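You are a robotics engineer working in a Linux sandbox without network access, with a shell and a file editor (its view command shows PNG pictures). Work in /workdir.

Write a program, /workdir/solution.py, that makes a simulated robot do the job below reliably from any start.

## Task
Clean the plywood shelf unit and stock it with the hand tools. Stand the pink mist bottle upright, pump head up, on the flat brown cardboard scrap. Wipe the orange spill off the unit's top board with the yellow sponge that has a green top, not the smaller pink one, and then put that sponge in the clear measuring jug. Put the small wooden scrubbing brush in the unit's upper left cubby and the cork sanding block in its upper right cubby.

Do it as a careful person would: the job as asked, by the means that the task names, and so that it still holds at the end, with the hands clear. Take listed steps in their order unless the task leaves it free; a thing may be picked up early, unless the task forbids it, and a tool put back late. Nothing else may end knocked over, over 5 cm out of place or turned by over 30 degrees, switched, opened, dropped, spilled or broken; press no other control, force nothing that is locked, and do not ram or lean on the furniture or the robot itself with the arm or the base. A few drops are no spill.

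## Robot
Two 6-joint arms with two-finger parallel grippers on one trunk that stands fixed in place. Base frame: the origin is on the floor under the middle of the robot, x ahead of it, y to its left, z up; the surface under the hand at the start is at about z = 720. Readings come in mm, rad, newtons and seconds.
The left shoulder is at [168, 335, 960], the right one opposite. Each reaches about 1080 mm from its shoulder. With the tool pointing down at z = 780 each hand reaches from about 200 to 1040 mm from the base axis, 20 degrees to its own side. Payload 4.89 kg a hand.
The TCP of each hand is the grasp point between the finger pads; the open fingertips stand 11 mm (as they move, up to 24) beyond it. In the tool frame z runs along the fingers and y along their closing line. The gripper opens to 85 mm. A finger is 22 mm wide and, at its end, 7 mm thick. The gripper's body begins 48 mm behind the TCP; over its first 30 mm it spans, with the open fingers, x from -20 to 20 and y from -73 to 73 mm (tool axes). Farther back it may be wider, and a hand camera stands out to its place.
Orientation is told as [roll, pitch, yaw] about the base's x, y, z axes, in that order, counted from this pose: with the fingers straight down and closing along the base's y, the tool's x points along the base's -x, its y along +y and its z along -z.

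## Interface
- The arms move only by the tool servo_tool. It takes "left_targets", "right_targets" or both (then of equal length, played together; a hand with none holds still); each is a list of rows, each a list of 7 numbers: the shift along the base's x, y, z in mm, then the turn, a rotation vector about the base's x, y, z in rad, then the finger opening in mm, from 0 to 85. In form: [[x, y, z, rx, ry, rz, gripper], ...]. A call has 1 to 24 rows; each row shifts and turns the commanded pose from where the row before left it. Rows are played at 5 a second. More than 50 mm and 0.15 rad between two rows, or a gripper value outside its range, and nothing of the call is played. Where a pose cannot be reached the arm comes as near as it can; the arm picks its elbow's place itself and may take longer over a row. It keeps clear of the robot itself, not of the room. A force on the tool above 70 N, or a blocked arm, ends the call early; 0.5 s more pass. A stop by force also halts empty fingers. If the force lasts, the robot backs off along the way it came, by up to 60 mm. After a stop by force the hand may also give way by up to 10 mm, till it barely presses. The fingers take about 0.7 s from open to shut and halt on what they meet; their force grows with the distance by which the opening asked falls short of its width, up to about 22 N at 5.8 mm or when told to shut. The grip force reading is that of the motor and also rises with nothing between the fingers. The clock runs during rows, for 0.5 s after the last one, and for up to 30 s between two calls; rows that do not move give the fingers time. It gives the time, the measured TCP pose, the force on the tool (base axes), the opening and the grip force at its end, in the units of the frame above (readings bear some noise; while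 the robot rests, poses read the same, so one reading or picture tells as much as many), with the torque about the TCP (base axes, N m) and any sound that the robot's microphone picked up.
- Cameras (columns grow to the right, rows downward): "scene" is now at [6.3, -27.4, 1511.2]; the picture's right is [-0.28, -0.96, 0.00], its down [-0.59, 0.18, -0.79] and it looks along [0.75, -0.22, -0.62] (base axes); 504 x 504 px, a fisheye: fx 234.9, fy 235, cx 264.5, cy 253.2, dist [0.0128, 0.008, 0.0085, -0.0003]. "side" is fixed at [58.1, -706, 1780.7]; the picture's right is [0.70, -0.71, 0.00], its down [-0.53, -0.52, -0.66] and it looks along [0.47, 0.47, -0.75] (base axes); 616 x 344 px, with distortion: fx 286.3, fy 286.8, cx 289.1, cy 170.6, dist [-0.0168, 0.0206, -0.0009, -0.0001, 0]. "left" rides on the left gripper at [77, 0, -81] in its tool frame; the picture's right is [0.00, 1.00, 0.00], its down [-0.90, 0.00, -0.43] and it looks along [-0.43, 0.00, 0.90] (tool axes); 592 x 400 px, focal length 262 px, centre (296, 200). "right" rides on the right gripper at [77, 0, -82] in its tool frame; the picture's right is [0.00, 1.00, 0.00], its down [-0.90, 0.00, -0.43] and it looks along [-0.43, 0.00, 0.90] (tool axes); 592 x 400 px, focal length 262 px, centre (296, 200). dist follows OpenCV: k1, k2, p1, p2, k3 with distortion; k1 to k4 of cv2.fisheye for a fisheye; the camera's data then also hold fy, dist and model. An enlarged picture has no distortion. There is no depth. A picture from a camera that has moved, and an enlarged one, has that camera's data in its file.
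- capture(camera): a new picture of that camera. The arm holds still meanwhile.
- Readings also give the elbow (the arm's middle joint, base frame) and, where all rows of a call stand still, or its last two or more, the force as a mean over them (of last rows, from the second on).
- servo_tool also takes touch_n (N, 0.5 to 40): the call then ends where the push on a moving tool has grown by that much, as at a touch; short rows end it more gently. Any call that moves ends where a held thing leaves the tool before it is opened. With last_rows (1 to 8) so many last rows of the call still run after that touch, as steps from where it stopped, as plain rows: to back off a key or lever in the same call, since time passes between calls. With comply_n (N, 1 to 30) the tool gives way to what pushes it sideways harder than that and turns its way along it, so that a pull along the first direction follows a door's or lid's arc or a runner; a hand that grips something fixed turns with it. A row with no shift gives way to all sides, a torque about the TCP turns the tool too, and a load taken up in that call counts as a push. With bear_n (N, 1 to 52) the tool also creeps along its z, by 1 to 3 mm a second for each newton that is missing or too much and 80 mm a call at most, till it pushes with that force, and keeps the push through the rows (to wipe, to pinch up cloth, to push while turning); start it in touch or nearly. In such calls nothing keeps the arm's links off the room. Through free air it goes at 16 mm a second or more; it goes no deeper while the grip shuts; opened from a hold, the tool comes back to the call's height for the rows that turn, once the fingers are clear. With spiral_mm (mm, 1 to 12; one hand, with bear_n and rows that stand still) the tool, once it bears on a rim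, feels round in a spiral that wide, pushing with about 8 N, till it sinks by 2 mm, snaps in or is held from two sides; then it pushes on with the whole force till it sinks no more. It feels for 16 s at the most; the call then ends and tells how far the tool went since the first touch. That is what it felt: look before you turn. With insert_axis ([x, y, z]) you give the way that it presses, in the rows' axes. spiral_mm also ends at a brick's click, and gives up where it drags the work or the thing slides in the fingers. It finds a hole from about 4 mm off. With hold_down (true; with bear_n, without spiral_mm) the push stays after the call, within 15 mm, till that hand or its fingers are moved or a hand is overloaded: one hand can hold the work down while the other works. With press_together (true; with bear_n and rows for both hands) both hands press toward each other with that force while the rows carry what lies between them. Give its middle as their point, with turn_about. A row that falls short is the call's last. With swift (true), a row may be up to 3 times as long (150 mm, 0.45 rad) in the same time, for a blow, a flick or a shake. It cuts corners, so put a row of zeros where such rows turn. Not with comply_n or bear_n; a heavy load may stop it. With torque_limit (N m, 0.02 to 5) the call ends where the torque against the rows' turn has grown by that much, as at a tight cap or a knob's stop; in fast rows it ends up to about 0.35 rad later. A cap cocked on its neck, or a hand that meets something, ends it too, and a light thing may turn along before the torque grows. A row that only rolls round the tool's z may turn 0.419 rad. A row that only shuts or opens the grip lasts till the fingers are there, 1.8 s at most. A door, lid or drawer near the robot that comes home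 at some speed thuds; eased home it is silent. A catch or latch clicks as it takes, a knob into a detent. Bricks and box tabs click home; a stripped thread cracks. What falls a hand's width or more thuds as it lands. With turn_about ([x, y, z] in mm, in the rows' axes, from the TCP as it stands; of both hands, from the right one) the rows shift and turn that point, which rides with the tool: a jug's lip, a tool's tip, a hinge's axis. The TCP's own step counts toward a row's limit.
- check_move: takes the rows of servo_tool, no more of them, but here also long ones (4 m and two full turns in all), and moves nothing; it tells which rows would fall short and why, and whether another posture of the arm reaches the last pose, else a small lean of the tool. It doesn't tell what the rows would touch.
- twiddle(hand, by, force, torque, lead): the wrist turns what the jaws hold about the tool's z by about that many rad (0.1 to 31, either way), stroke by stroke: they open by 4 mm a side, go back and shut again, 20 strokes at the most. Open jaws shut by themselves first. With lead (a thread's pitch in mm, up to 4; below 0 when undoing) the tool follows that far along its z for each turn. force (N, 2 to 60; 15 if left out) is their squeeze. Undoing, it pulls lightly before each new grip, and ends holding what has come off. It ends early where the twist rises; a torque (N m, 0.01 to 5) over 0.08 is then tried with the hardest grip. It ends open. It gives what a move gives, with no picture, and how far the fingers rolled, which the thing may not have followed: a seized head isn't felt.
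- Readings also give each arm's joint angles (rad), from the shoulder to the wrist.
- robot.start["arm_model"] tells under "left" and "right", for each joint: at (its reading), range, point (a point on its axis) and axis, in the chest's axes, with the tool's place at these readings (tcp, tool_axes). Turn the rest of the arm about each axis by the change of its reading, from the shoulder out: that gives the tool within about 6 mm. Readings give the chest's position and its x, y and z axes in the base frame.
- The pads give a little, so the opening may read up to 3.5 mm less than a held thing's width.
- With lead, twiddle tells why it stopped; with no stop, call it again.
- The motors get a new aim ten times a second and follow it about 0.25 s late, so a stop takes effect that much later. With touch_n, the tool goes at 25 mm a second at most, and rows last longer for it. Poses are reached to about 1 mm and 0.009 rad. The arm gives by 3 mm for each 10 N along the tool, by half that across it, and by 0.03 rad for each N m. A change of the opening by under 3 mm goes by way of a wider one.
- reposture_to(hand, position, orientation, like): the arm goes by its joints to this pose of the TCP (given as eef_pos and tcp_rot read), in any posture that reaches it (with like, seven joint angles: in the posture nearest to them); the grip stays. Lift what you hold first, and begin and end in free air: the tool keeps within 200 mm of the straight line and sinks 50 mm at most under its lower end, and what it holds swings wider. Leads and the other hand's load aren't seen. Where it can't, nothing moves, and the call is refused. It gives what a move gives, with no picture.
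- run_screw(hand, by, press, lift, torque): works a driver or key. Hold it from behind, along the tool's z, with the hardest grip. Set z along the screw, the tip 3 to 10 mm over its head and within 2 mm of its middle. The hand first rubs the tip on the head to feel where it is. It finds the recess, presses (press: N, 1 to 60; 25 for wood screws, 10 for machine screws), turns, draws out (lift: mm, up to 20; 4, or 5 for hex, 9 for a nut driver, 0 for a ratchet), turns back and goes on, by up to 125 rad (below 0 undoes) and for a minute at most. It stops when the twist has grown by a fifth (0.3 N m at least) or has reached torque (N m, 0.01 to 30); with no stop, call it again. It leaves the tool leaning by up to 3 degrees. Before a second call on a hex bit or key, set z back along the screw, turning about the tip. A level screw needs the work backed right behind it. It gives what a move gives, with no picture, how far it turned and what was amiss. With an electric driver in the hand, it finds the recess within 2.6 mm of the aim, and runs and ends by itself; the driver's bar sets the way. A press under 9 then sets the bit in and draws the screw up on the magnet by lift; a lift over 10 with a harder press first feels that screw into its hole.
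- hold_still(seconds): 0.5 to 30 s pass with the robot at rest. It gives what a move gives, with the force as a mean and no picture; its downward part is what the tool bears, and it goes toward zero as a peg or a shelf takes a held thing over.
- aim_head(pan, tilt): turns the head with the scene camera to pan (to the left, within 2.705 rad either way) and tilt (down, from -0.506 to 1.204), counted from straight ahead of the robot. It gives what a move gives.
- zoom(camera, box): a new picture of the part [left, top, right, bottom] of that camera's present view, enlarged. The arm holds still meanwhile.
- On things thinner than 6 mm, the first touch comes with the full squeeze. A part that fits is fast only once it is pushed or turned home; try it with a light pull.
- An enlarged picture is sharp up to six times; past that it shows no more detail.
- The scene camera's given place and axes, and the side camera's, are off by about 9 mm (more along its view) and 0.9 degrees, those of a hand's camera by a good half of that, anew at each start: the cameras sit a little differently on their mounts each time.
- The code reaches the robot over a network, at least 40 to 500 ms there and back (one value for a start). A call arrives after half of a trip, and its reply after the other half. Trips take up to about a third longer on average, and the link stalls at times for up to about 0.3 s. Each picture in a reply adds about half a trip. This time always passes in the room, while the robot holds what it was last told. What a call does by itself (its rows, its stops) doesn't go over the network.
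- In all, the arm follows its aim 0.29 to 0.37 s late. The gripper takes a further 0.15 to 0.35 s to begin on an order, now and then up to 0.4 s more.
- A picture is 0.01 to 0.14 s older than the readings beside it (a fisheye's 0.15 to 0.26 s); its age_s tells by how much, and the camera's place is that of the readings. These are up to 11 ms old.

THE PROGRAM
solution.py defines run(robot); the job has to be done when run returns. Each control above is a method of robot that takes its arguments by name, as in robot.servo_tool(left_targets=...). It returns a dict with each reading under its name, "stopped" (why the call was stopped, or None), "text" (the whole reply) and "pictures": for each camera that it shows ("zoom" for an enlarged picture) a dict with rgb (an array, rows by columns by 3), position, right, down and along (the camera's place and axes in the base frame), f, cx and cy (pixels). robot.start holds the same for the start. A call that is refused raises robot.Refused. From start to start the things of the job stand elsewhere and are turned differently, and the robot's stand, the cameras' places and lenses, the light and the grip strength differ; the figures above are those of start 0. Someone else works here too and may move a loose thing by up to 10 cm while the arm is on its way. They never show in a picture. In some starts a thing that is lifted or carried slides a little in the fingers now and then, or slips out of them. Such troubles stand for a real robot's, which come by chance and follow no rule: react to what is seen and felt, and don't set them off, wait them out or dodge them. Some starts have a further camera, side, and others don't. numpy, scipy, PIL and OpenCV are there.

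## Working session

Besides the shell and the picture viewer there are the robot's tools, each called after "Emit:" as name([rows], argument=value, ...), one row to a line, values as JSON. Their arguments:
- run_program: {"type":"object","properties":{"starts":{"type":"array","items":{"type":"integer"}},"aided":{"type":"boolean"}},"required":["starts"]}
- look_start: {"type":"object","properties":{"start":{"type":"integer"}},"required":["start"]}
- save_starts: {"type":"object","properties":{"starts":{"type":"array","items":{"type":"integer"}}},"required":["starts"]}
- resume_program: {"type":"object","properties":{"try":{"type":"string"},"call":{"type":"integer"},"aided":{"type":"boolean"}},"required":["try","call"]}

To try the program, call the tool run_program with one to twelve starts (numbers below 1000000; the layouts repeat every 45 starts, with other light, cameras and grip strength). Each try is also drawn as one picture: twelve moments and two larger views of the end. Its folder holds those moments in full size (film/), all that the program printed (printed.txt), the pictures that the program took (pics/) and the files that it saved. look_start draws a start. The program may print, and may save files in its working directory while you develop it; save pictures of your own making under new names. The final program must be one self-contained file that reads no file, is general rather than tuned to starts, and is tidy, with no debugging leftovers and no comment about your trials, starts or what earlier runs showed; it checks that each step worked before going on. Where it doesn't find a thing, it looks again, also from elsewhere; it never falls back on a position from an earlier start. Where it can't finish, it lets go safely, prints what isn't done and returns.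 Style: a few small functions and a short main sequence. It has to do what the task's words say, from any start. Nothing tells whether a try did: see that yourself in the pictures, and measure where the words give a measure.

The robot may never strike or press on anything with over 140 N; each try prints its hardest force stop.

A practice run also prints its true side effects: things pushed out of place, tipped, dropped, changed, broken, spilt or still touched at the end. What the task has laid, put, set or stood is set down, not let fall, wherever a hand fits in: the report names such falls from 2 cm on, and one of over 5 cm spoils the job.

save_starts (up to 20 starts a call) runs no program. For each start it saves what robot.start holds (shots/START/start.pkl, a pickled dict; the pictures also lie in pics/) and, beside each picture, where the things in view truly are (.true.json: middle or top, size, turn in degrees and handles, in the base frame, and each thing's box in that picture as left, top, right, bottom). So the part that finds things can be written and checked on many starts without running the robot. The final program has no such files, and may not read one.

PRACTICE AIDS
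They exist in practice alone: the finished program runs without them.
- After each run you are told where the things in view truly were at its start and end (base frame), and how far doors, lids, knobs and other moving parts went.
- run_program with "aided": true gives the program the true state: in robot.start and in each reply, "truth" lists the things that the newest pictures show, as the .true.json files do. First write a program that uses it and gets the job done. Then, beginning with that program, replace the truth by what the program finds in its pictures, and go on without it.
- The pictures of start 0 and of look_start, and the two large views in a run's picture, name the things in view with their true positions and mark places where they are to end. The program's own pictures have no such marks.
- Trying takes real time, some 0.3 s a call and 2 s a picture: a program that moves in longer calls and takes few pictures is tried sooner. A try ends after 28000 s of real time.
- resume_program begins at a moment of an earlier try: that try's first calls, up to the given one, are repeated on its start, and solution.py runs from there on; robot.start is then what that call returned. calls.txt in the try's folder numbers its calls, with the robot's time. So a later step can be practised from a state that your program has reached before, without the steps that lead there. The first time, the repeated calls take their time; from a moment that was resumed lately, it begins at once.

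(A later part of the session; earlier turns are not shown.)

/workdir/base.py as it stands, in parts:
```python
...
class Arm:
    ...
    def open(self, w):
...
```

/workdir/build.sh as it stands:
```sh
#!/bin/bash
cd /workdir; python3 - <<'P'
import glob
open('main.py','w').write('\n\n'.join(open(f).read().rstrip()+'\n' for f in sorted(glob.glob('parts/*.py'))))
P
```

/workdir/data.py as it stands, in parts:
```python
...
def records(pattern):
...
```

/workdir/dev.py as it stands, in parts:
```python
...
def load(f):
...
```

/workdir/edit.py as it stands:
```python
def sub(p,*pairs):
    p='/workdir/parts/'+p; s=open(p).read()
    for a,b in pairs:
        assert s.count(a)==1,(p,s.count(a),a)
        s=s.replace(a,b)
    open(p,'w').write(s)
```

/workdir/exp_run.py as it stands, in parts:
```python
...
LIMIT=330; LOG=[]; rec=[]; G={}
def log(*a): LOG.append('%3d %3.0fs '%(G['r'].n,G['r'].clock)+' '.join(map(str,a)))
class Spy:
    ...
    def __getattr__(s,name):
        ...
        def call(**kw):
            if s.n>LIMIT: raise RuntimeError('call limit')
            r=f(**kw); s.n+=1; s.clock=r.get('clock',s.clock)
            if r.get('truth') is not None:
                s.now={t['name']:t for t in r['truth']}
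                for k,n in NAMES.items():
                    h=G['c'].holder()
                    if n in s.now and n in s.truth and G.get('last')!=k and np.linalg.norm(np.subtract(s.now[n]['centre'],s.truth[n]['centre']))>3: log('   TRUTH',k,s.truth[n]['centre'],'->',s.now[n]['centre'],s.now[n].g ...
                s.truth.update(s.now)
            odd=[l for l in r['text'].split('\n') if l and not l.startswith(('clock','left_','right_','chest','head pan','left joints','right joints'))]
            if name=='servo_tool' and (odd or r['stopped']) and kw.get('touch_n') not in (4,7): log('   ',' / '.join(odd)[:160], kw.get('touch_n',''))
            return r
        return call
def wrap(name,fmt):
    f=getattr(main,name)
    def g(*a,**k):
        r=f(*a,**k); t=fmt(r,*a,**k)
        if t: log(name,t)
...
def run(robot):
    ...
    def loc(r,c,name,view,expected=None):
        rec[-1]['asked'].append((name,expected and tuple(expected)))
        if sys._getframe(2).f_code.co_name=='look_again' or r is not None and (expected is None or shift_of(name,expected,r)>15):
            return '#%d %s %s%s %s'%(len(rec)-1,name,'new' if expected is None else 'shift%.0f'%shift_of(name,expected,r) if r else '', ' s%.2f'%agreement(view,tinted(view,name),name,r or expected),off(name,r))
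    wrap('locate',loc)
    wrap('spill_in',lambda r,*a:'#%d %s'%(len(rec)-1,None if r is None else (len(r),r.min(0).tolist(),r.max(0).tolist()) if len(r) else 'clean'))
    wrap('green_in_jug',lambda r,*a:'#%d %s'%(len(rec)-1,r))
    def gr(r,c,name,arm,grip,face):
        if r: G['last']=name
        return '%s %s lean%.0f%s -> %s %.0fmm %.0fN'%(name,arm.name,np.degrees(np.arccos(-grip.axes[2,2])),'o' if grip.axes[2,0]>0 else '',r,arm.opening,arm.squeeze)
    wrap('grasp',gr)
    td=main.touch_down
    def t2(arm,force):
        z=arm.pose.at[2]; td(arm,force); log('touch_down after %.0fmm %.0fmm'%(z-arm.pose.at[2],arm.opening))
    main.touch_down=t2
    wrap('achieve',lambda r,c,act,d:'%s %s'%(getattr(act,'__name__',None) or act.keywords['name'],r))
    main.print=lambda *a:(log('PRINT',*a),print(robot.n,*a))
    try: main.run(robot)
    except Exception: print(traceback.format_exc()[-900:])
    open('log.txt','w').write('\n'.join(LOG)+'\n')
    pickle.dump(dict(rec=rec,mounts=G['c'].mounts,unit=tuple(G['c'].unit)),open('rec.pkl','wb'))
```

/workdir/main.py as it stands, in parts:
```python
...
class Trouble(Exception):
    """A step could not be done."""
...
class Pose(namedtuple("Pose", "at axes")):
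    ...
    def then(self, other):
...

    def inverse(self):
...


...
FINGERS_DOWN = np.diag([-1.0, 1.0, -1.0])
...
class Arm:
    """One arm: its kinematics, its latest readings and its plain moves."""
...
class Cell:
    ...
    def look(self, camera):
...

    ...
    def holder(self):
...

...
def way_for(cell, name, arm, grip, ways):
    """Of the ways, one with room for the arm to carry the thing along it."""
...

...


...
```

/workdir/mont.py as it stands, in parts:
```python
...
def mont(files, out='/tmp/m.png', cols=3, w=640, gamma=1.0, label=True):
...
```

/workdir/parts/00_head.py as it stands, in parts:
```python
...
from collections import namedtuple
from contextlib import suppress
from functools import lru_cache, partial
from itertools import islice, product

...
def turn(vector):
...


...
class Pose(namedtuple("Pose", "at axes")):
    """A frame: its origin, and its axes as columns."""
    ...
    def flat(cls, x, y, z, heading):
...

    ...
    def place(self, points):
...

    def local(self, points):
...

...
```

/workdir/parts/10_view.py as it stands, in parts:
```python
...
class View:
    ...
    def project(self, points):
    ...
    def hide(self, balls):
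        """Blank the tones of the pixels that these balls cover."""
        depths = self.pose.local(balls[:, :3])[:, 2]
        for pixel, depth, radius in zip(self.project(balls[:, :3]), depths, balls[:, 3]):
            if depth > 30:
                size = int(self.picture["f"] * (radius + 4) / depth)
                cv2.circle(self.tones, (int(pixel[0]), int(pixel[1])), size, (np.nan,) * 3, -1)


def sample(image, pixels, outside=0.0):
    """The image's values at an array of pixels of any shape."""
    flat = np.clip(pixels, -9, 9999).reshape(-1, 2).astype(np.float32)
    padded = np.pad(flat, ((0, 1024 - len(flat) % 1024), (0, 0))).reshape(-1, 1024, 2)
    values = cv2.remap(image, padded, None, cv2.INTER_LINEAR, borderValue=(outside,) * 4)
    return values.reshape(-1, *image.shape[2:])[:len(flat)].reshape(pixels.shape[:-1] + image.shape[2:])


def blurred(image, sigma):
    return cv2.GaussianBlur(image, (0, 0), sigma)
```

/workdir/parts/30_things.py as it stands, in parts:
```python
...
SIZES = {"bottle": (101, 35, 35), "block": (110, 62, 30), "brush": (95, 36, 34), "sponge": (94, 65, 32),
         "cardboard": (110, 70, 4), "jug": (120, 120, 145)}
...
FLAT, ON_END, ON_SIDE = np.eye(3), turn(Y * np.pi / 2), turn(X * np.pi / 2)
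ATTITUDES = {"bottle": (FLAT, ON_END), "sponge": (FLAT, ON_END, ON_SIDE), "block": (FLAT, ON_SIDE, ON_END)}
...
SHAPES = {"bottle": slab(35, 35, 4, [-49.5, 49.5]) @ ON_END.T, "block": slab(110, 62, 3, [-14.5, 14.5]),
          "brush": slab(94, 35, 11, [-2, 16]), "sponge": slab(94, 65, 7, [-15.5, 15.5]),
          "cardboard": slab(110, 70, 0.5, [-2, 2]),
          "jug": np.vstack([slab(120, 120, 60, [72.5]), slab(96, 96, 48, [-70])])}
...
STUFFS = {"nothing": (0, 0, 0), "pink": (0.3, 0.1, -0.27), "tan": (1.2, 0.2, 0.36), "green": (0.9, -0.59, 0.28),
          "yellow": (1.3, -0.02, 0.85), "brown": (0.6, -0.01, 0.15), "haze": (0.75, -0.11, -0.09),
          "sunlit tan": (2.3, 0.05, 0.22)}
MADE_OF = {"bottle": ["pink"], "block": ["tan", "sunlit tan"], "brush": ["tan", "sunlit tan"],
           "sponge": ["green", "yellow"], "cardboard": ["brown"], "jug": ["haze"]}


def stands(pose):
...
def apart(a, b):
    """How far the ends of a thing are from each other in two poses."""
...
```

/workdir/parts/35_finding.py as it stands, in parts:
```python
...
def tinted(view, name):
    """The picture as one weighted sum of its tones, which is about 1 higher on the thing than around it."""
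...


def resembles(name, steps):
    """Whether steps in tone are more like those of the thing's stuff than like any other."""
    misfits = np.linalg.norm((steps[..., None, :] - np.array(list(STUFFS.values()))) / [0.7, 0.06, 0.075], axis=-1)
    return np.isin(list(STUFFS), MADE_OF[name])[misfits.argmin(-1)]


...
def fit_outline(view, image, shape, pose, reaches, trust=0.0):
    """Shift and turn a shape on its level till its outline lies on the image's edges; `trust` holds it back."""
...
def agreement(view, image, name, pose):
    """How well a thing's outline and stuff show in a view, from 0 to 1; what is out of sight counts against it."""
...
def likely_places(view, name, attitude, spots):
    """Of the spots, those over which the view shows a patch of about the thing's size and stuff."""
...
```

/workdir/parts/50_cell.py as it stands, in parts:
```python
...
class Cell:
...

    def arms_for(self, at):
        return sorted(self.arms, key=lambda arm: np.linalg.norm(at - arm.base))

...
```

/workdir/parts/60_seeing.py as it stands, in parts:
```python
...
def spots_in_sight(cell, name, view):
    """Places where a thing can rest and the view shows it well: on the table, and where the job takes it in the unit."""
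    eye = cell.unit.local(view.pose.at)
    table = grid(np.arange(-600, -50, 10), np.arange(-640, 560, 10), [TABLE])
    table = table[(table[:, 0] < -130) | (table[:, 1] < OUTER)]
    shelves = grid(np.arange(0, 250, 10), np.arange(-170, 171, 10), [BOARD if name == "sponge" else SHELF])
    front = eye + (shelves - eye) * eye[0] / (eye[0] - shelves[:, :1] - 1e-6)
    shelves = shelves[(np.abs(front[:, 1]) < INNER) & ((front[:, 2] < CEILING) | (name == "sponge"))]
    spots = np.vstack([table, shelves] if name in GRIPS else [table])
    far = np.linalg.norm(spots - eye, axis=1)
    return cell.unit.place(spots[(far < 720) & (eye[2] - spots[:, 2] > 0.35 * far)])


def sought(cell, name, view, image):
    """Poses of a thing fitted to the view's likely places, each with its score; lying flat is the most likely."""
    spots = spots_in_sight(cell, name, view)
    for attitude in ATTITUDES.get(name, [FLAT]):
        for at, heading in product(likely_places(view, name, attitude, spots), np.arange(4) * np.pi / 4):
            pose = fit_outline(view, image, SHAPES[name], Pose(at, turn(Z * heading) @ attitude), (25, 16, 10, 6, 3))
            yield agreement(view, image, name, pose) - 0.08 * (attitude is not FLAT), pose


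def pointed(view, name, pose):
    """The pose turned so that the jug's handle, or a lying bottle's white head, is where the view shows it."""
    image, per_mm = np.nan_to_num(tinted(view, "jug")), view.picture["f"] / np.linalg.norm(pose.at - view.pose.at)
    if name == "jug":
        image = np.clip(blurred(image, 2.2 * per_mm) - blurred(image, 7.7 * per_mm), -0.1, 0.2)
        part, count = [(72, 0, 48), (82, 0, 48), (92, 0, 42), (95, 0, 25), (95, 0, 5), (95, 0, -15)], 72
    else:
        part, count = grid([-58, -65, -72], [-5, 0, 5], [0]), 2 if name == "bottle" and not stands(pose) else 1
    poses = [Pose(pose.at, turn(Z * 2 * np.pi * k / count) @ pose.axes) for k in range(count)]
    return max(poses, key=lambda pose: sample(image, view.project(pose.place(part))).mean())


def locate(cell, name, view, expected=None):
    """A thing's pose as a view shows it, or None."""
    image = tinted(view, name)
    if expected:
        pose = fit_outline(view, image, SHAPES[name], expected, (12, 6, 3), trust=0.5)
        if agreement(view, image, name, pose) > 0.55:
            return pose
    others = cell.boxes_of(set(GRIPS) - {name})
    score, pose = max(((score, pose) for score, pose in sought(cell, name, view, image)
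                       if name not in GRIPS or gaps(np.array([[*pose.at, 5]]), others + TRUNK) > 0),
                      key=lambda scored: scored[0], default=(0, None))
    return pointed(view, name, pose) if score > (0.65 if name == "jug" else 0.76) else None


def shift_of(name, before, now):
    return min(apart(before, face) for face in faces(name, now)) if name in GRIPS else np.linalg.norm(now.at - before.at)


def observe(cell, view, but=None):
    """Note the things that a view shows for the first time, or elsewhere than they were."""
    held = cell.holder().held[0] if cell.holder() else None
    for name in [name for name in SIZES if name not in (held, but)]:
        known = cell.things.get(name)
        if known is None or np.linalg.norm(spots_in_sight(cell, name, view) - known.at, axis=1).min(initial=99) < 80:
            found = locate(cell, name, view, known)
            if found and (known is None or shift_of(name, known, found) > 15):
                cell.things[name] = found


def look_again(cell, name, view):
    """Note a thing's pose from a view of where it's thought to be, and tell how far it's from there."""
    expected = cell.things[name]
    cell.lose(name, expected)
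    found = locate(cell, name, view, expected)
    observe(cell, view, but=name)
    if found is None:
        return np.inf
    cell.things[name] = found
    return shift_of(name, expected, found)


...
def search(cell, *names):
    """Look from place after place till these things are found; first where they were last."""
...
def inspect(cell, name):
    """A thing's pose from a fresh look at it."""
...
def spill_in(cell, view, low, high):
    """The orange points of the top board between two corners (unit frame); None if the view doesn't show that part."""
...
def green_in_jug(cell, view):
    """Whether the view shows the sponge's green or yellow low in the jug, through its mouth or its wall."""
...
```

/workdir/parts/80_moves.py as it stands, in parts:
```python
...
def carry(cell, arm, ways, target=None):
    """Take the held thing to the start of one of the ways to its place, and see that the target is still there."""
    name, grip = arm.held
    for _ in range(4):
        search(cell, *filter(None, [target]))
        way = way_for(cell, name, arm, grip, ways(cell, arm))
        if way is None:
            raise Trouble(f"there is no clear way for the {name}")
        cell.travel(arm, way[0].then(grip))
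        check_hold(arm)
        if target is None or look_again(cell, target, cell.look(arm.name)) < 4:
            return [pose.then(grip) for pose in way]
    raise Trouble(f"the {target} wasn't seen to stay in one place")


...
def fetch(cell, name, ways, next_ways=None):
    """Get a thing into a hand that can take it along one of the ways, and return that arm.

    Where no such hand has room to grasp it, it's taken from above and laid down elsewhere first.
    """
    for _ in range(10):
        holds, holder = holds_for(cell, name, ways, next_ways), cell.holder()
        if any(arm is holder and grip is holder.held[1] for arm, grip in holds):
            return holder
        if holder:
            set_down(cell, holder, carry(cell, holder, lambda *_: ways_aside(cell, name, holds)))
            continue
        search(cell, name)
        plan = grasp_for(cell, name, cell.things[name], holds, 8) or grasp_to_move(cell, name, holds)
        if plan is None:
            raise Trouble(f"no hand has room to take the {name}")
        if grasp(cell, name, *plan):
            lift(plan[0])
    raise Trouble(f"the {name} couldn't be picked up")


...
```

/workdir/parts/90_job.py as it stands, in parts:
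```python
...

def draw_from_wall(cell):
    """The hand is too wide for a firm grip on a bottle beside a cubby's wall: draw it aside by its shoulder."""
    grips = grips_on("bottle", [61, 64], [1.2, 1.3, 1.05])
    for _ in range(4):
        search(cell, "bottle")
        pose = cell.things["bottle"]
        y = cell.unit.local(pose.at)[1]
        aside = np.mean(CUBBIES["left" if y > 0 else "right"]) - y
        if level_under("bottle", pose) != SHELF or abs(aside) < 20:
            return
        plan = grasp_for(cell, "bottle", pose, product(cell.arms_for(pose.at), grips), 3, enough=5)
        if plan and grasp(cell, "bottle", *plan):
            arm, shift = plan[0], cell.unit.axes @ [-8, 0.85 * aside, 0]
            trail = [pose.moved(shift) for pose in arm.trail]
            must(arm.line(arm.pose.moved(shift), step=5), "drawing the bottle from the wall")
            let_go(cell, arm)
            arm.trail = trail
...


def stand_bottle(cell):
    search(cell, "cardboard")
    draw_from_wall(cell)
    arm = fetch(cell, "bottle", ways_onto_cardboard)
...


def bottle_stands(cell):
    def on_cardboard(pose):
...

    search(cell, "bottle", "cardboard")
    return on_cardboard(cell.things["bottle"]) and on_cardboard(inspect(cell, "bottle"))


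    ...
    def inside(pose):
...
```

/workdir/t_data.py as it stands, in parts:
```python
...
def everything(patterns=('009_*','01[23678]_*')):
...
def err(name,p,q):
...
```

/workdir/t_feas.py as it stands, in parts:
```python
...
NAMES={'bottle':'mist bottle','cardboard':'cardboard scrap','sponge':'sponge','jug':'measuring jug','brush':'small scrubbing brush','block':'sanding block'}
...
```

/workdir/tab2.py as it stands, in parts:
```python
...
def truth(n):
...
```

View /tmp/m1.png

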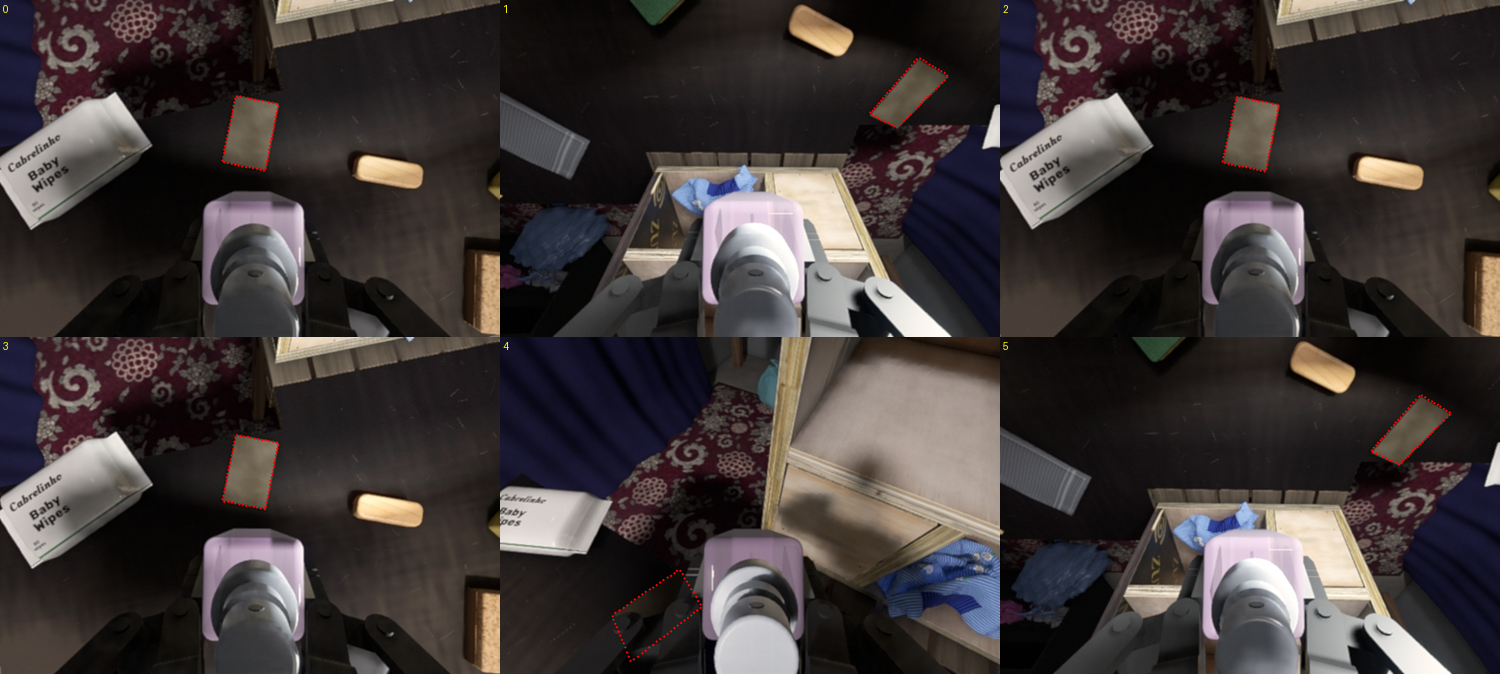

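View /tmp/m.png

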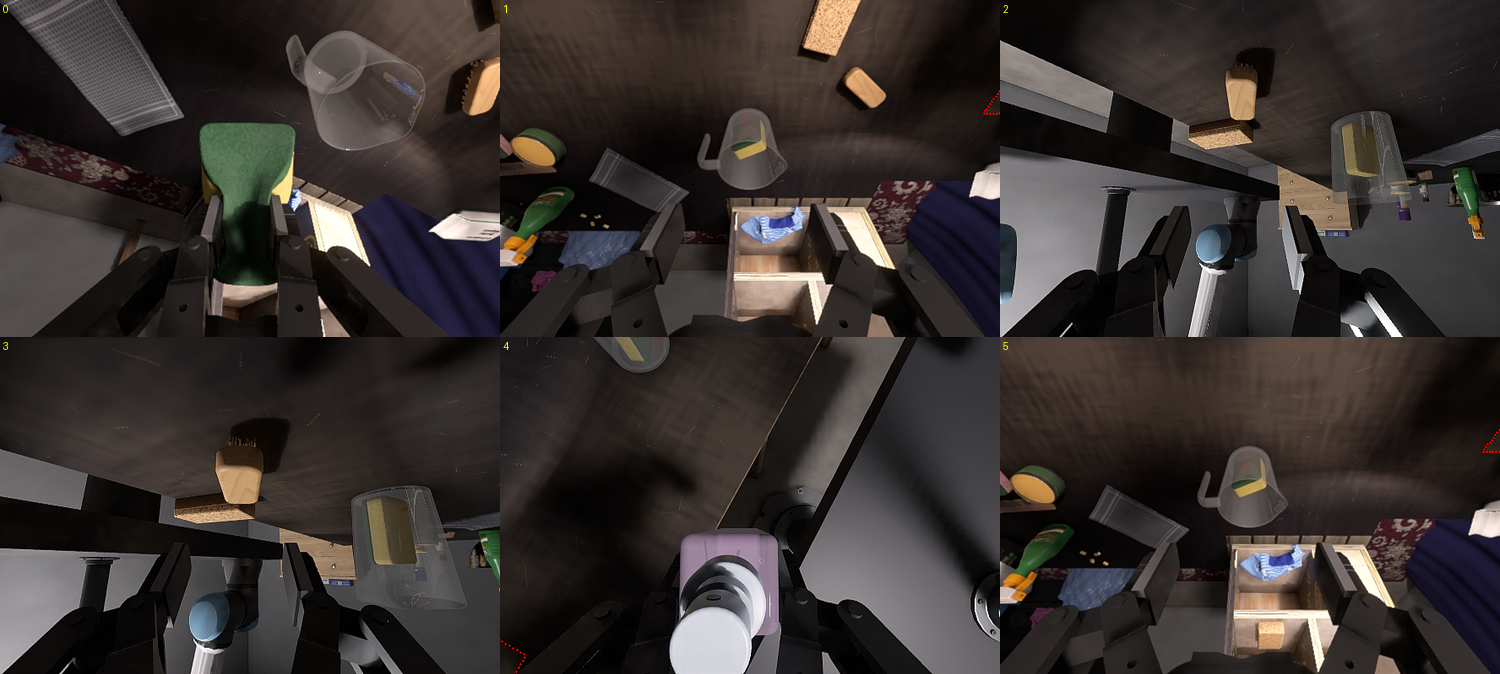

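```bash
cd /workdir; ls runs/021_start47/film | head -20; ls runs/021_start47/pics | sed -n 1,400p | awk -F_ '{print $1}' | uniq | tr '\n' ' ' | cut -c1-400; cat > /tmp/t2.py <<'EOF'
import sys; sys.path.insert(0,'/workdir')
from data import *
r=pickle.load(open('runs/021_start47/rec.pkl','rb'))
for i in (18,19,20):
    x=r['rec'][i]; print(i,x['n'],x['held'] and (x['held'][0],x['held'][2][0].round()),{k:v[0].round().tolist() for k,v in x['things'].items()}, x['truth'].get('mist bottle'))
EOF
python -W ignore /tmp/t2.py
```

```text
00_0s.png
01_23s.png
02_62s.png
03_96s.png
04_125s.png
05_160s.png
06_226s.png
07_293s.png
08_369s.png
09_461s.png
10_644s.png
11_716s.png
000 003 006 007 012 017 025 030 036 043 050 056 059 071 077 080 089 094 099 104 109 114 119 130 133 138 141 144 147 152 156 161 164 169 172 175 178 192 194 201 205 210 214 219 223 226 231 244 249 256 258 267 271 274 279 283 287 292 295 299 308 311 314 317 320 323 328 332 336 339 344 347 350 353 368 373 375 
18 95 ('bottle', array([611., 302., 971.])) {'block': [612.0, 77.0, 775.0], 'brush': [620.0, 92.0, 737.0], 'sponge': [564.0, -127.0, 736.0], 'jug': [537.0, -491.0, 792.0], 'cardboard': [726.0, 279.0, 722.0]} {'name': 'mist bottle', 'centre': [620.0, 301.0, 952.0], 'size': [35.0, 35.0, 108.0], 'yaw': 78.0, 'tilt': 0, 'foot_top_z': [898.0, 1006.0]}
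19 104 ('bottle', array([781., 178., 980.])) {'block': [612.0, 77.0, 775.0], 'brush': [620.0, 92.0, 737.0], 'sponge': [564.0, -127.0, 736.0], 'jug': [537.0, -491.0, 792.0]} {'name': 'mist bottle', 'centre': [796.0, 184.0, 968.0], 'size': [35.0, 35.0, 108.0], 'yaw': 111.0, 'tilt': 27, 'foot_top_z': [911.0, 1024.0]}
20 107 ('bottle', array([773., 149., 978.])) {'block': [612.0, 77.0, 775.0], 'brush': [620.0, 92.0, 737.0], 'sponge': [564.0, -127.0, 736.0], 'jug': [537.0, -491.0, 792.0]} {'name': 'mist bottle', 'centre': [788.0, 157.0, 966.0], 'size': [35.0, 35.0, 108.0], 'yaw': 119.0, 'tilt': 27, 'foot_top_z': [910.0, 1022.0]}
```

```bash
cd /workdir; cat t_loc.py t_data.py | head -70
```

```text
from t_data import *
import collections, sys
E=everything(); rng=np.random.default_rng(0)
def kind(x,name,q):
    if x['survey']: return 'survey'
    d=np.linalg.norm(x['tool'].at-q.at); over=x['tool'].axes[2,0]>-.3
    return ('hover' if d>135 else 'near' if d>(70 if name!='bottle' else 75) else 'grasp')+('O' if over else 'U')+('S' if q.at[2]>900 else '')+('H' if x['held'] else '')
if 'survey' in sys.argv:
  for name in SIZES:
    es=[];bad=[];miss=[];hd=[]
    for x in E:
        if not x['survey']: continue
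        c=x['cell']; q=x['poses'].get(name); c.things={k:p for k,p in x['poses'].items() if k in('block','brush') and name=='cardboard'}
        p=locate(c,name,x['view'])
        if p is None:
            if q and np.linalg.norm(q.at-x['view'].pose.at)<680 and np.isfinite(sample(x['view'].tones,outline(x['view'],SHAPES[name],q)[1],np.nan)).mean()>.95: miss.append(x['id'])
        elif q is None or err(name,p,q)>8: bad.append('%s e%.0f'%(x['id'],err(name,p,q) if q else 999))
        else: es.append(err(name,p,q)); hd.append(abs(wrapped(p.heading-q.heading)))
    print(name,len(es),np.percentile(es,[50,90,100]).round(1),'bad',bad,'miss',miss[:12], np.degrees(sorted(hd)[-8:]).round() if name=='jug' else '')
if 'close' in sys.argv:
  S=collections.defaultdict(list)
  for x in E:
    if x['survey']: continue
    name=x['asked'][0][0]; q=x['poses'].get(name); c=x['cell']; v=x['view']
    if q is None: continue
    im=tinted(v,name); row=[]
    for off in (3,15,30,60):
        e=Pose(q.at+off*level(rng.uniform(0,7)),turn(Z*rng.choice([-1,1])*off/100)@q.axes)
        p=fit_outline(v,im,SHAPES[name],e,(12,6,3),.5); row+=[agreement(v,im,name,p),err(name,p,q)]
    S[name,kind(x,name,q)].append(row)
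  for k in sorted(S):
    a=np.array(S[k]); print('%-9s %-8s n=%2d'%(*k,len(a)),'score',np.percentile(a[:,0],[0,25,50]).round(2),'err',np.percentile(a[:,1],[50,100]).round(1),' moved: best wrong score',[a[a[:,i+1]>10,i].max(initial=0).round(2).item() for i in (2,4,6)])
"""all recorded views with true poses, cached"""
from data import *
import os
class C: pass
ARMS=Cell(R(0)).arms
def hand_of(x):
    v=x['view']
    if 'arms' in x:
        j,p,o=x['arms'][x['cam']=='right']; tool=Pose(*p); balls=hand_balls(int(round(o)))
        if x['held']: balls=np.vstack([balls,laden(x['held'][0],Pose(*x['held'][1]))[len(balls):]])
    else:
        ax=np.array([[0,1,0],[-.9,0,-.43],[-.43,0,.9]]).T; tool=v.given.then(Pose(CAMERA,ax).inverse()); balls=hand_balls(85)
    return tool,balls
def everything(patterns=('009_*','01[23678]_*')):
    out=[]
    for pat in patterns:
        for x in records(pat):
            if not x['asked']: continue
            x.setdefault('held',None)
            tool,balls=hand_of(x); x['view'].hide(placed(tool,balls)); x['tool']=tool
            if 'arms' in x:
                for a,(j,_,_) in zip(ARMS,x['arms']): x['view'].hide(np.vstack([a.frames(j)[1][:12],a.foot]))
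            T=x.get('alltruth') or x['truth']; x['poses']={}
            for k,n in NAMES.items():
                t=T.get(n)
                if t and not (x['held'] and x['held'][0]==k):
                    if k!='bottle' and t.get('tilt',0)>20: continue
                    if k=='sponge' and t['centre'][2]>745: continue
                    if k=='bottle' and 10<t['tilt']<80: continue
                    x['poses'][k]=tpose(k,t)
            c=C(); c.unit=x['unit']; c.things={}; x['cell']=c
            x['survey']=x['asked'][0][1] is None
            out.append(x)
    return out
def err(name,p,q):
    if name=='jug': return np.linalg.norm(p.at-q.at)
    if name=='bottle' and stands(p)!=stands(q): return 99
    return min(apart(q,f) for f in faces(name,p))
```

```bash
cd /workdir; python - <<'EOF'
from edit import sub
sub('00_head.py',("from contextlib import suppress\n","from contextlib import suppress\nfrom copy import copy\n"))
sub('10_view.py',("""(np.nan,) * 3, -1)

""",'''(np.nan,) * 3, -1)

    def without(self, shapes):
        """A copy in which the tones are blanked within the outline of each set of points."""
        view = copy(self)
        view.tones = self.tones.copy()
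        for points in shapes:
            if self.pose.local(points)[:, 2].min() > 30:
                cv2.fillConvexPoly(view.tones, cv2.convexHull(self.project(points).astype(np.int32)), (np.nan,) * 3)
        return view

'''))
sub('30_things.py',('''"cardboard": ["brown"], "jug": ["haze"]}
''','''"cardboard": ["brown"], "jug": ["haze"]}
LOOKALIKES = {"block", "brush", "cardboard"}
'''))
sub('35_finding.py',('''    return np.isin(list(STUFFS), MADE_OF[name])[misfits.argmin(-1)]''',
'''    return np.isin(list(STUFFS), MADE_OF[name] + ["sunlit tan"] * (name in LOOKALIKES))[misfits.argmin(-1)]'''))
s=open('parts/60_seeing.py').read()
a=s.index('def sought('); b=s.index('def pointed(')
s=s[:a]+'''def sought(cell, name, view, expected=None):
    """A thing's best score and pose in a view: as expected, else moved a little; or anywhere if it has no known place.

    Only a thing that has been lost may lie otherwise than flat.
    """
    spots, scored = spots_in_sight(cell, name, view), [(0, None)]
    attitudes = ATTITUDES.get(name, [FLAT]) if name in cell.last_places else [FLAT]
    if expected:
        image = tinted(view, name)
        pose = fit_outline(view, image, SHAPES[name], expected, (12, 6, 3), trust=0.5)
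        scored.append((agreement(view, image, name, pose) + 0.2, pose))
        spots, attitudes = spots[np.linalg.norm(spots - expected.at, axis=1) < 150], [expected.axes]
    view = view.without([pose.place(SHAPES[other]) for other, pose in cell.things.items()
                         if other != name and {name, other} <= LOOKALIKES])
    image = tinted(view, name)
    for attitude in attitudes if scored[-1][0] < 1 else []:
        for at, heading in product(likely_places(view, name, attitude, spots), np.arange(4) * np.pi / 4):
            pose = fit_outline(view, image, SHAPES[name], Pose(at, turn(Z * heading) @ attitude), (25, 16, 10, 6, 3))
            scored.append((agreement(view, image, name, pose) - 0.08 * (attitude is not attitudes[0]), pose))
    return max(scored, key=lambda entry: entry[0])


'''+s[b:]
a=s.index('def locate('); b=s.index('def shift_of(')
s=s[:a]+'''def locate(cell, name, view, expected=None):
    """A thing's pose as a view shows it, or None."""
    score, pose = sought(cell, name, view, expected)
    if score < (0.68 if name == "jug" else 0.76):
        return None
    return pose if expected and apart(expected, pose) < 15 else pointed(view, name, pose)


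'''+s[b:]
a=s.index('def observe('); b=s.index('def look_again(')
s=s[:a]+'''def observe(cell, view, but=None):
    """Note the things that a view shows for the first time, or elsewhere than they were; the clearest one first."""
    names = [name for name in SIZES if name != but and not cell.holds(name)]
    for name in sorted(names, key=lambda name: -sought(cell, name, view, cell.things.get(name))[0]):
        known = cell.things.get(name)
        found = locate(cell, name, view, known)
        if found and (known is None or shift_of(name, known, found) > 15):
            cell.things[name] = found


'''+s[b:]
open('parts/60_seeing.py','w').write(s)
sub('50_cell.py',('''    def arms_for(''','''    def holds(self, name):
        return any(arm.held and arm.held[0] == name for arm in self.arms)

    def arms_for('''))
EOF
./build.sh
cat > t_replay.py <<'EOF'
"""every recorded view through observe(): with nothing known, with all known, and with each thing lost"""
from t_data import *
import sys, time, collections
pats=sys.argv[2:] or ['02*']; mode=sys.argv[1]
S=collections.Counter(); t0=time.time(); n=0
class K(Cell):
    def __init__(s,x): s.unit=x['unit']; s.things={}; s.last_places={}; s.x=x
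    def holds(s,name): return bool(s.x['held']) and s.x['held'][0]==name
for pat in pats:
  for d in sorted(glob.glob('runs/'+pat)):
    for x in everything([d[5:]]):
        c=K(x); P=x['poses']; T=x.get('alltruth') or x['truth']; n+=1
        odd={k for k in NAMES if k not in P}
        def judge(names,tag):
            for k in names:
                if k in odd or k not in c.things: continue
                e=err(k,c.things[k],P[k]); S[tag,k,'bad' if e>14 else 'ok']+=1
                if e>14: print(tag,x['id'],k,'e%.0f'%e,'s%.2f'%agreement(x['view'],tinted(x['view'],k),k,c.things[k]),c.unit.local(c.things[k].at).round())
        if mode=='fresh' and x['survey'] and not x['held'] and not odd: observe(c,x['view']); judge(NAMES,mode)
        if mode=='known': c.things=dict(P); observe(c,x['view']); judge(NAMES,mode)
        if mode=='lost':
            for k in P:
                c.things={o:p for o,p in P.items() if o!=k}; c.last_places={k:0}
                p=locate(c,k,x['view'])
                if p: c.things[k]=p; judge([k],mode)
print(sorted(S.items()),n,'%.2fs/view'%((time.time()-t0)/n))
EOF
(OMP_NUM_THREADS=1 timeout 560 python -W ignore t_replay.py known '018*' '021*' | tail -30 > /tmp/o1.txt &
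OMP_NUM_THREADS=1 timeout 560 python -W ignore t_replay.py fresh '009*' '01[2378]*' '021*' | tail -30 > /tmp/o2.txt; wait); cat /tmp/o1.txt /tmp/o2.txt
```

```text
[(('known', 'block', 'ok'), 200), (('known', 'bottle', 'ok'), 137), (('known', 'brush', 'ok'), 200), (('known', 'cardboard', 'ok'), 200), (('known', 'jug', 'ok'), 200), (('known', 'sponge', 'ok'), 155)] 200 0.18s/view
fresh 012/5:4 bottle e811 s0.80 [-605.  -58.  738.]
[(('fresh', 'block', 'ok'), 74), (('fresh', 'bottle', 'bad'), 1), (('fresh', 'bottle', 'ok'), 13), (('fresh', 'brush', 'ok'), 75), (('fresh', 'cardboard', 'ok'), 58), (('fresh', 'jug', 'ok'), 37), (('fresh', 'sponge', 'ok'), 67)] 404 0.43s/view
```

```bash
cd /workdir; (OMP_NUM_THREADS=1 timeout 560 python -W ignore t_replay.py lost '018*' '021*' | tail -30 > /tmp/o1.txt &
OMP_NUM_THREADS=1 timeout 560 python -W ignore t_replay.py lost '01[237]*' | tail -30 > /tmp/o2.txt; wait); cat /tmp/o1.txt /tmp/o2.txt; OMP_NUM_THREADS=1 python -W ignore - <<'EOF'
from data import *
import mont
x=[x for x in records('012_start5')][4]
a=x['pic']['rgb'].copy(); p=x['view'].project(x['unit'].place([-605,-58,738])); cv2.circle(a,(int(p[0]),int(p[1])),25,(0,255,0),1)
mont.mont([a],cols=1,w=700)
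EOF
```

```text
lost 021/51:5 block e92 s0.87 [-514.  -31.  751.]
[(('lost', 'block', 'bad'), 1), (('lost', 'block', 'ok'), 62), (('lost', 'bottle', 'ok'), 33), (('lost', 'brush', 'ok'), 97), (('lost', 'cardboard', 'ok'), 72), (('lost', 'jug', 'ok'), 34), (('lost', 'sponge', 'ok'), 58)] 200 0.83s/view
lost 012/5:4 bottle e811 s0.80 [-605.  -58.  738.]
[(('lost', 'block', 'ok'), 74), (('lost', 'bottle', 'bad'), 1), (('lost', 'bottle', 'ok'), 16), (('lost', 'brush', 'ok'), 70), (('lost', 'cardboard', 'ok'), 34), (('lost', 'jug', 'ok'), 14), (('lost', 'sponge', 'ok'), 61)] 196 0.68s/viewTraceback (most recent call last):
  File "<stdin>", line 3, in <module>
IndexError: list index out of range
```

View /tmp/m.png

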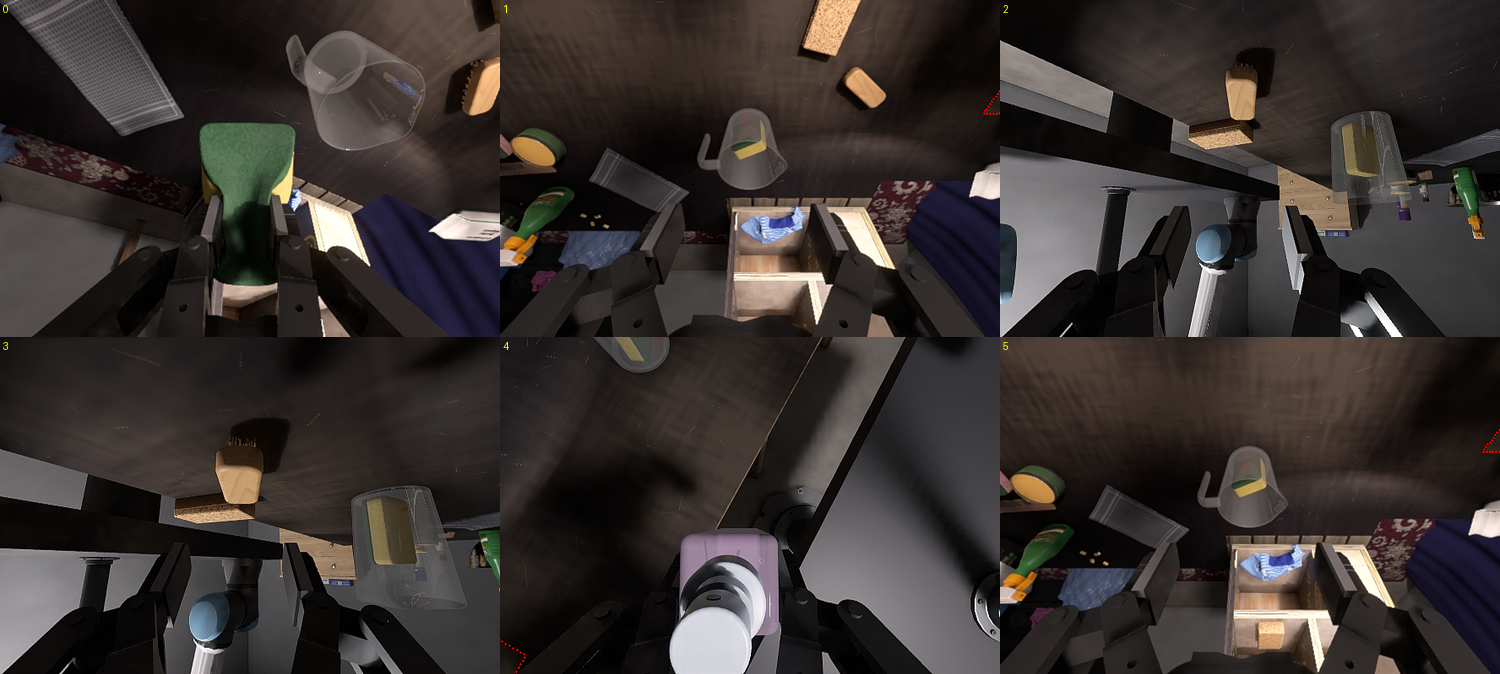

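```bash
cd /workdir; OMP_NUM_THREADS=1 python -W ignore - <<'EOF'
from data import *
import mont
ims=[]
for pat,i,at in (('012_start5',4,[-605,-58,738]),('021_start51',5,[-514,-31,751])):
    x=[x for x in records(pat) if x['id'].endswith(':%d'%i)][0]
    a=x['pic']['rgb'].copy(); p=x['view'].project(x['unit'].place(at)); cv2.circle(a,(int(p[0]),int(p[1])),35,(0,255,0),1); ims.append(a)
mont.mont(ims,cols=2,w=592)
EOF
```

```text
(no output)
```

View /tmp/m.png

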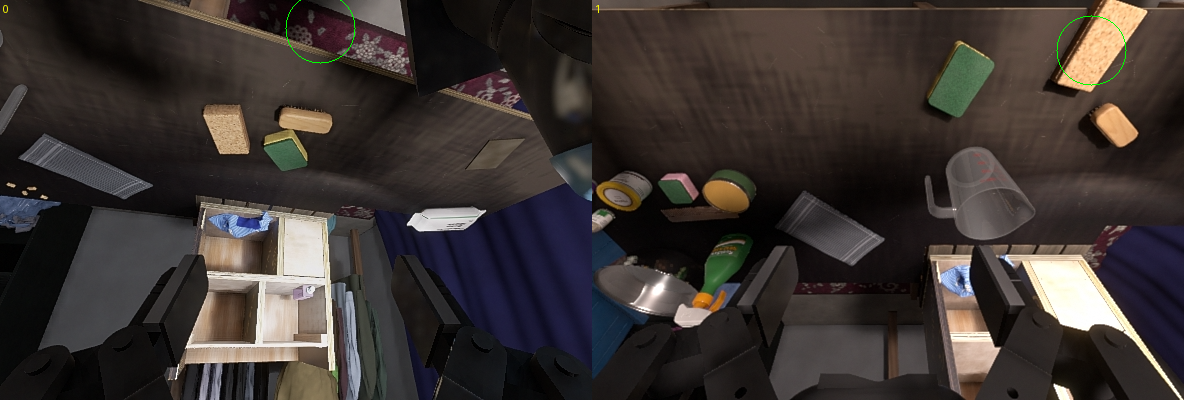

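```bash
cd /workdir; python - <<'EOF'
from edit import sub
sub('60_seeing.py',("np.arange(-600, -50, 10)","np.arange(-550, -50, 10)"))
sub('80_moves.py',('''and see that the target is still there."""''','''and see that the way and its target still hold."""'''),
('''        if target is None or look_again(cell, target, cell.look(arm.name)) < 4:
            return [pose.then(grip) for pose in way]
    raise Trouble(f"the {target} wasn't seen to stay in one place")''',
'''        view = cell.look(arm.name)
        observe(cell, view, but=target)
        if (target is None or look_again(cell, target, view) < 4) and way_for(cell, name, arm, grip, [way]):
            return [pose.then(grip) for pose in way]
    raise Trouble(f"the place for the {name} wasn't seen to stay as it is")'''))
sub('90_job.py',('''    search(cell, "bottle", "cardboard")
    return on_cardboard(cell.things["bottle"]) and on_cardboard(inspect(cell, "bottle"))''',
'''    search(cell, "cardboard")
    return is_placed(cell, "bottle", on_cardboard)'''),
('''    search(cell, name)
    return inside(cell.things[name]) and inside(inspect(cell, name))''','''    return is_placed(cell, name, inside)'''),
('''def draw_from_wall(cell):''','''def is_placed(cell, name, fits):
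    """Whether a thing's pose fits, as it's known and as a fresh look shows it."""
    if cell.holds(name):
        return False
    search(cell, name)
    return fits(cell.things[name]) and fits(inspect(cell, name))


def draw_from_wall(cell):'''),
('''    for _ in range(4):
        search(cell, "bottle")
        pose''','''    for _ in range(0 if cell.holds("bottle") else 4):
        search(cell, "bottle")
        pose'''))
s=open('exp_run.py').read()
s=s.replace("""                s.truth.update(s.now)
""","""                s.truth.update(s.now)
                h=G['c'].holder()
                if h and name=='servo_tool' and NAMES[h.held[0]] in s.now:
                    t=s.now[NAMES[h.held[0]]]; ax=Rotation.from_euler('xyz',r[h.name+'_tcp_rot']).as_matrix()@FINGERS_DOWN
                    p=Pose(np.array(r[h.name+'_eef_pos']),ax).then(h.held[1].inverse()); d=p.local(t['centre'])
                    tl=t.get('tilt',0)-np.degrees(np.arccos(-p.axes[2,0] if h.held[0]=='bottle' else p.axes[2,2])) if 'tilt' in t else 0
                    if G.get('inhand') is None or np.abs(d-G['inhand']).max()>2.5: log('   INHAND',h.held[0],d.round().astype(int).tolist(),'tilt%+.0f'%tl,'z%.0f'%t['centre'][2]); G['inhand']=d
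                elif not h: G['inhand']=None
""")
s=s.replace("""    td=main.touch_down
""","""    sg=Arm.set_grip
    def s2(arm,opening):
        if opening in (0,22,74): G['c'].look(arm.name); rec[-1]['tag']='pre%d'%opening
        sg(arm,opening)
    Arm.set_grip=s2
    td=main.touch_down
""")
s=s.replace("except Exception: print(traceback.format_exc()[-900:])","except Exception: print(traceback.format_exc()[-400:] if robot.n<=LIMIT else 'LIMIT')")
s=s.replace("if sys._getframe(2).f_code.co_name=='look_again' or","if sys._getframe(2).f_code.co_name=='look_again' or")
open('exp_run.py','w').write(s)
EOF
cat > lg.sh <<'EOF'
#!/bin/bash
# lg.sh PATTERN : the unusual lines of the logs
for d in /workdir/runs/$1; do echo "== $(basename $d)"; grep -v -E "shift[0-4] s(0\.[6-9]|1\.0)|new s(0\.[89]|1\.0). err\[-?[0-3], -?[0-3], -?[0-4]\] -?[0-9]deg|achieve .* True|grasp .*-> True|touch_down after ([0-9]|1[0-9]|2[0-4])mm|spill_in.*(clean|\(2[0-9][0-9],)|green_in_jug.*True|job is done|INHAND [a-z]* \[-?[0-5], -?[0-5], -?[0-5]\] tilt.[0-4] |TRUTH sponge.*736.0\] None" $d/log.txt | cut -c1-${2:-130} | head -${3:-25}; done
EOF
chmod +x lg.sh; ./build.sh; cp exp_run.py solution.py; OMP_NUM_THREADS=1 python -W ignore -c "import solution"; ./lg.sh '021_start5*'
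```

```text
== 021_start51
 30  58s locate #4 jug new s0.81 err[0, 3, 0] 81deg tilt0
146 403s locate #22 cardboard shift509 s0.77 err[-189, -472, 0] 38deg tilt0
149 415s    TRUTH brush [456.0, 108.0, 737.0] -> [523.0, 173.0, 737.0] 0
150 418s    TRUTH brush [523.0, 173.0, 737.0] -> [516.0, 180.0, 738.0] 1
151 421s    TRUTH brush [516.0, 180.0, 738.0] -> [517.0, 177.0, 737.0] 0
151 421s PRINT Trouble: the fingers didn't close on the brush as planned
237 678s locate #35 cardboard  s0.02 none
== 021_start53
```

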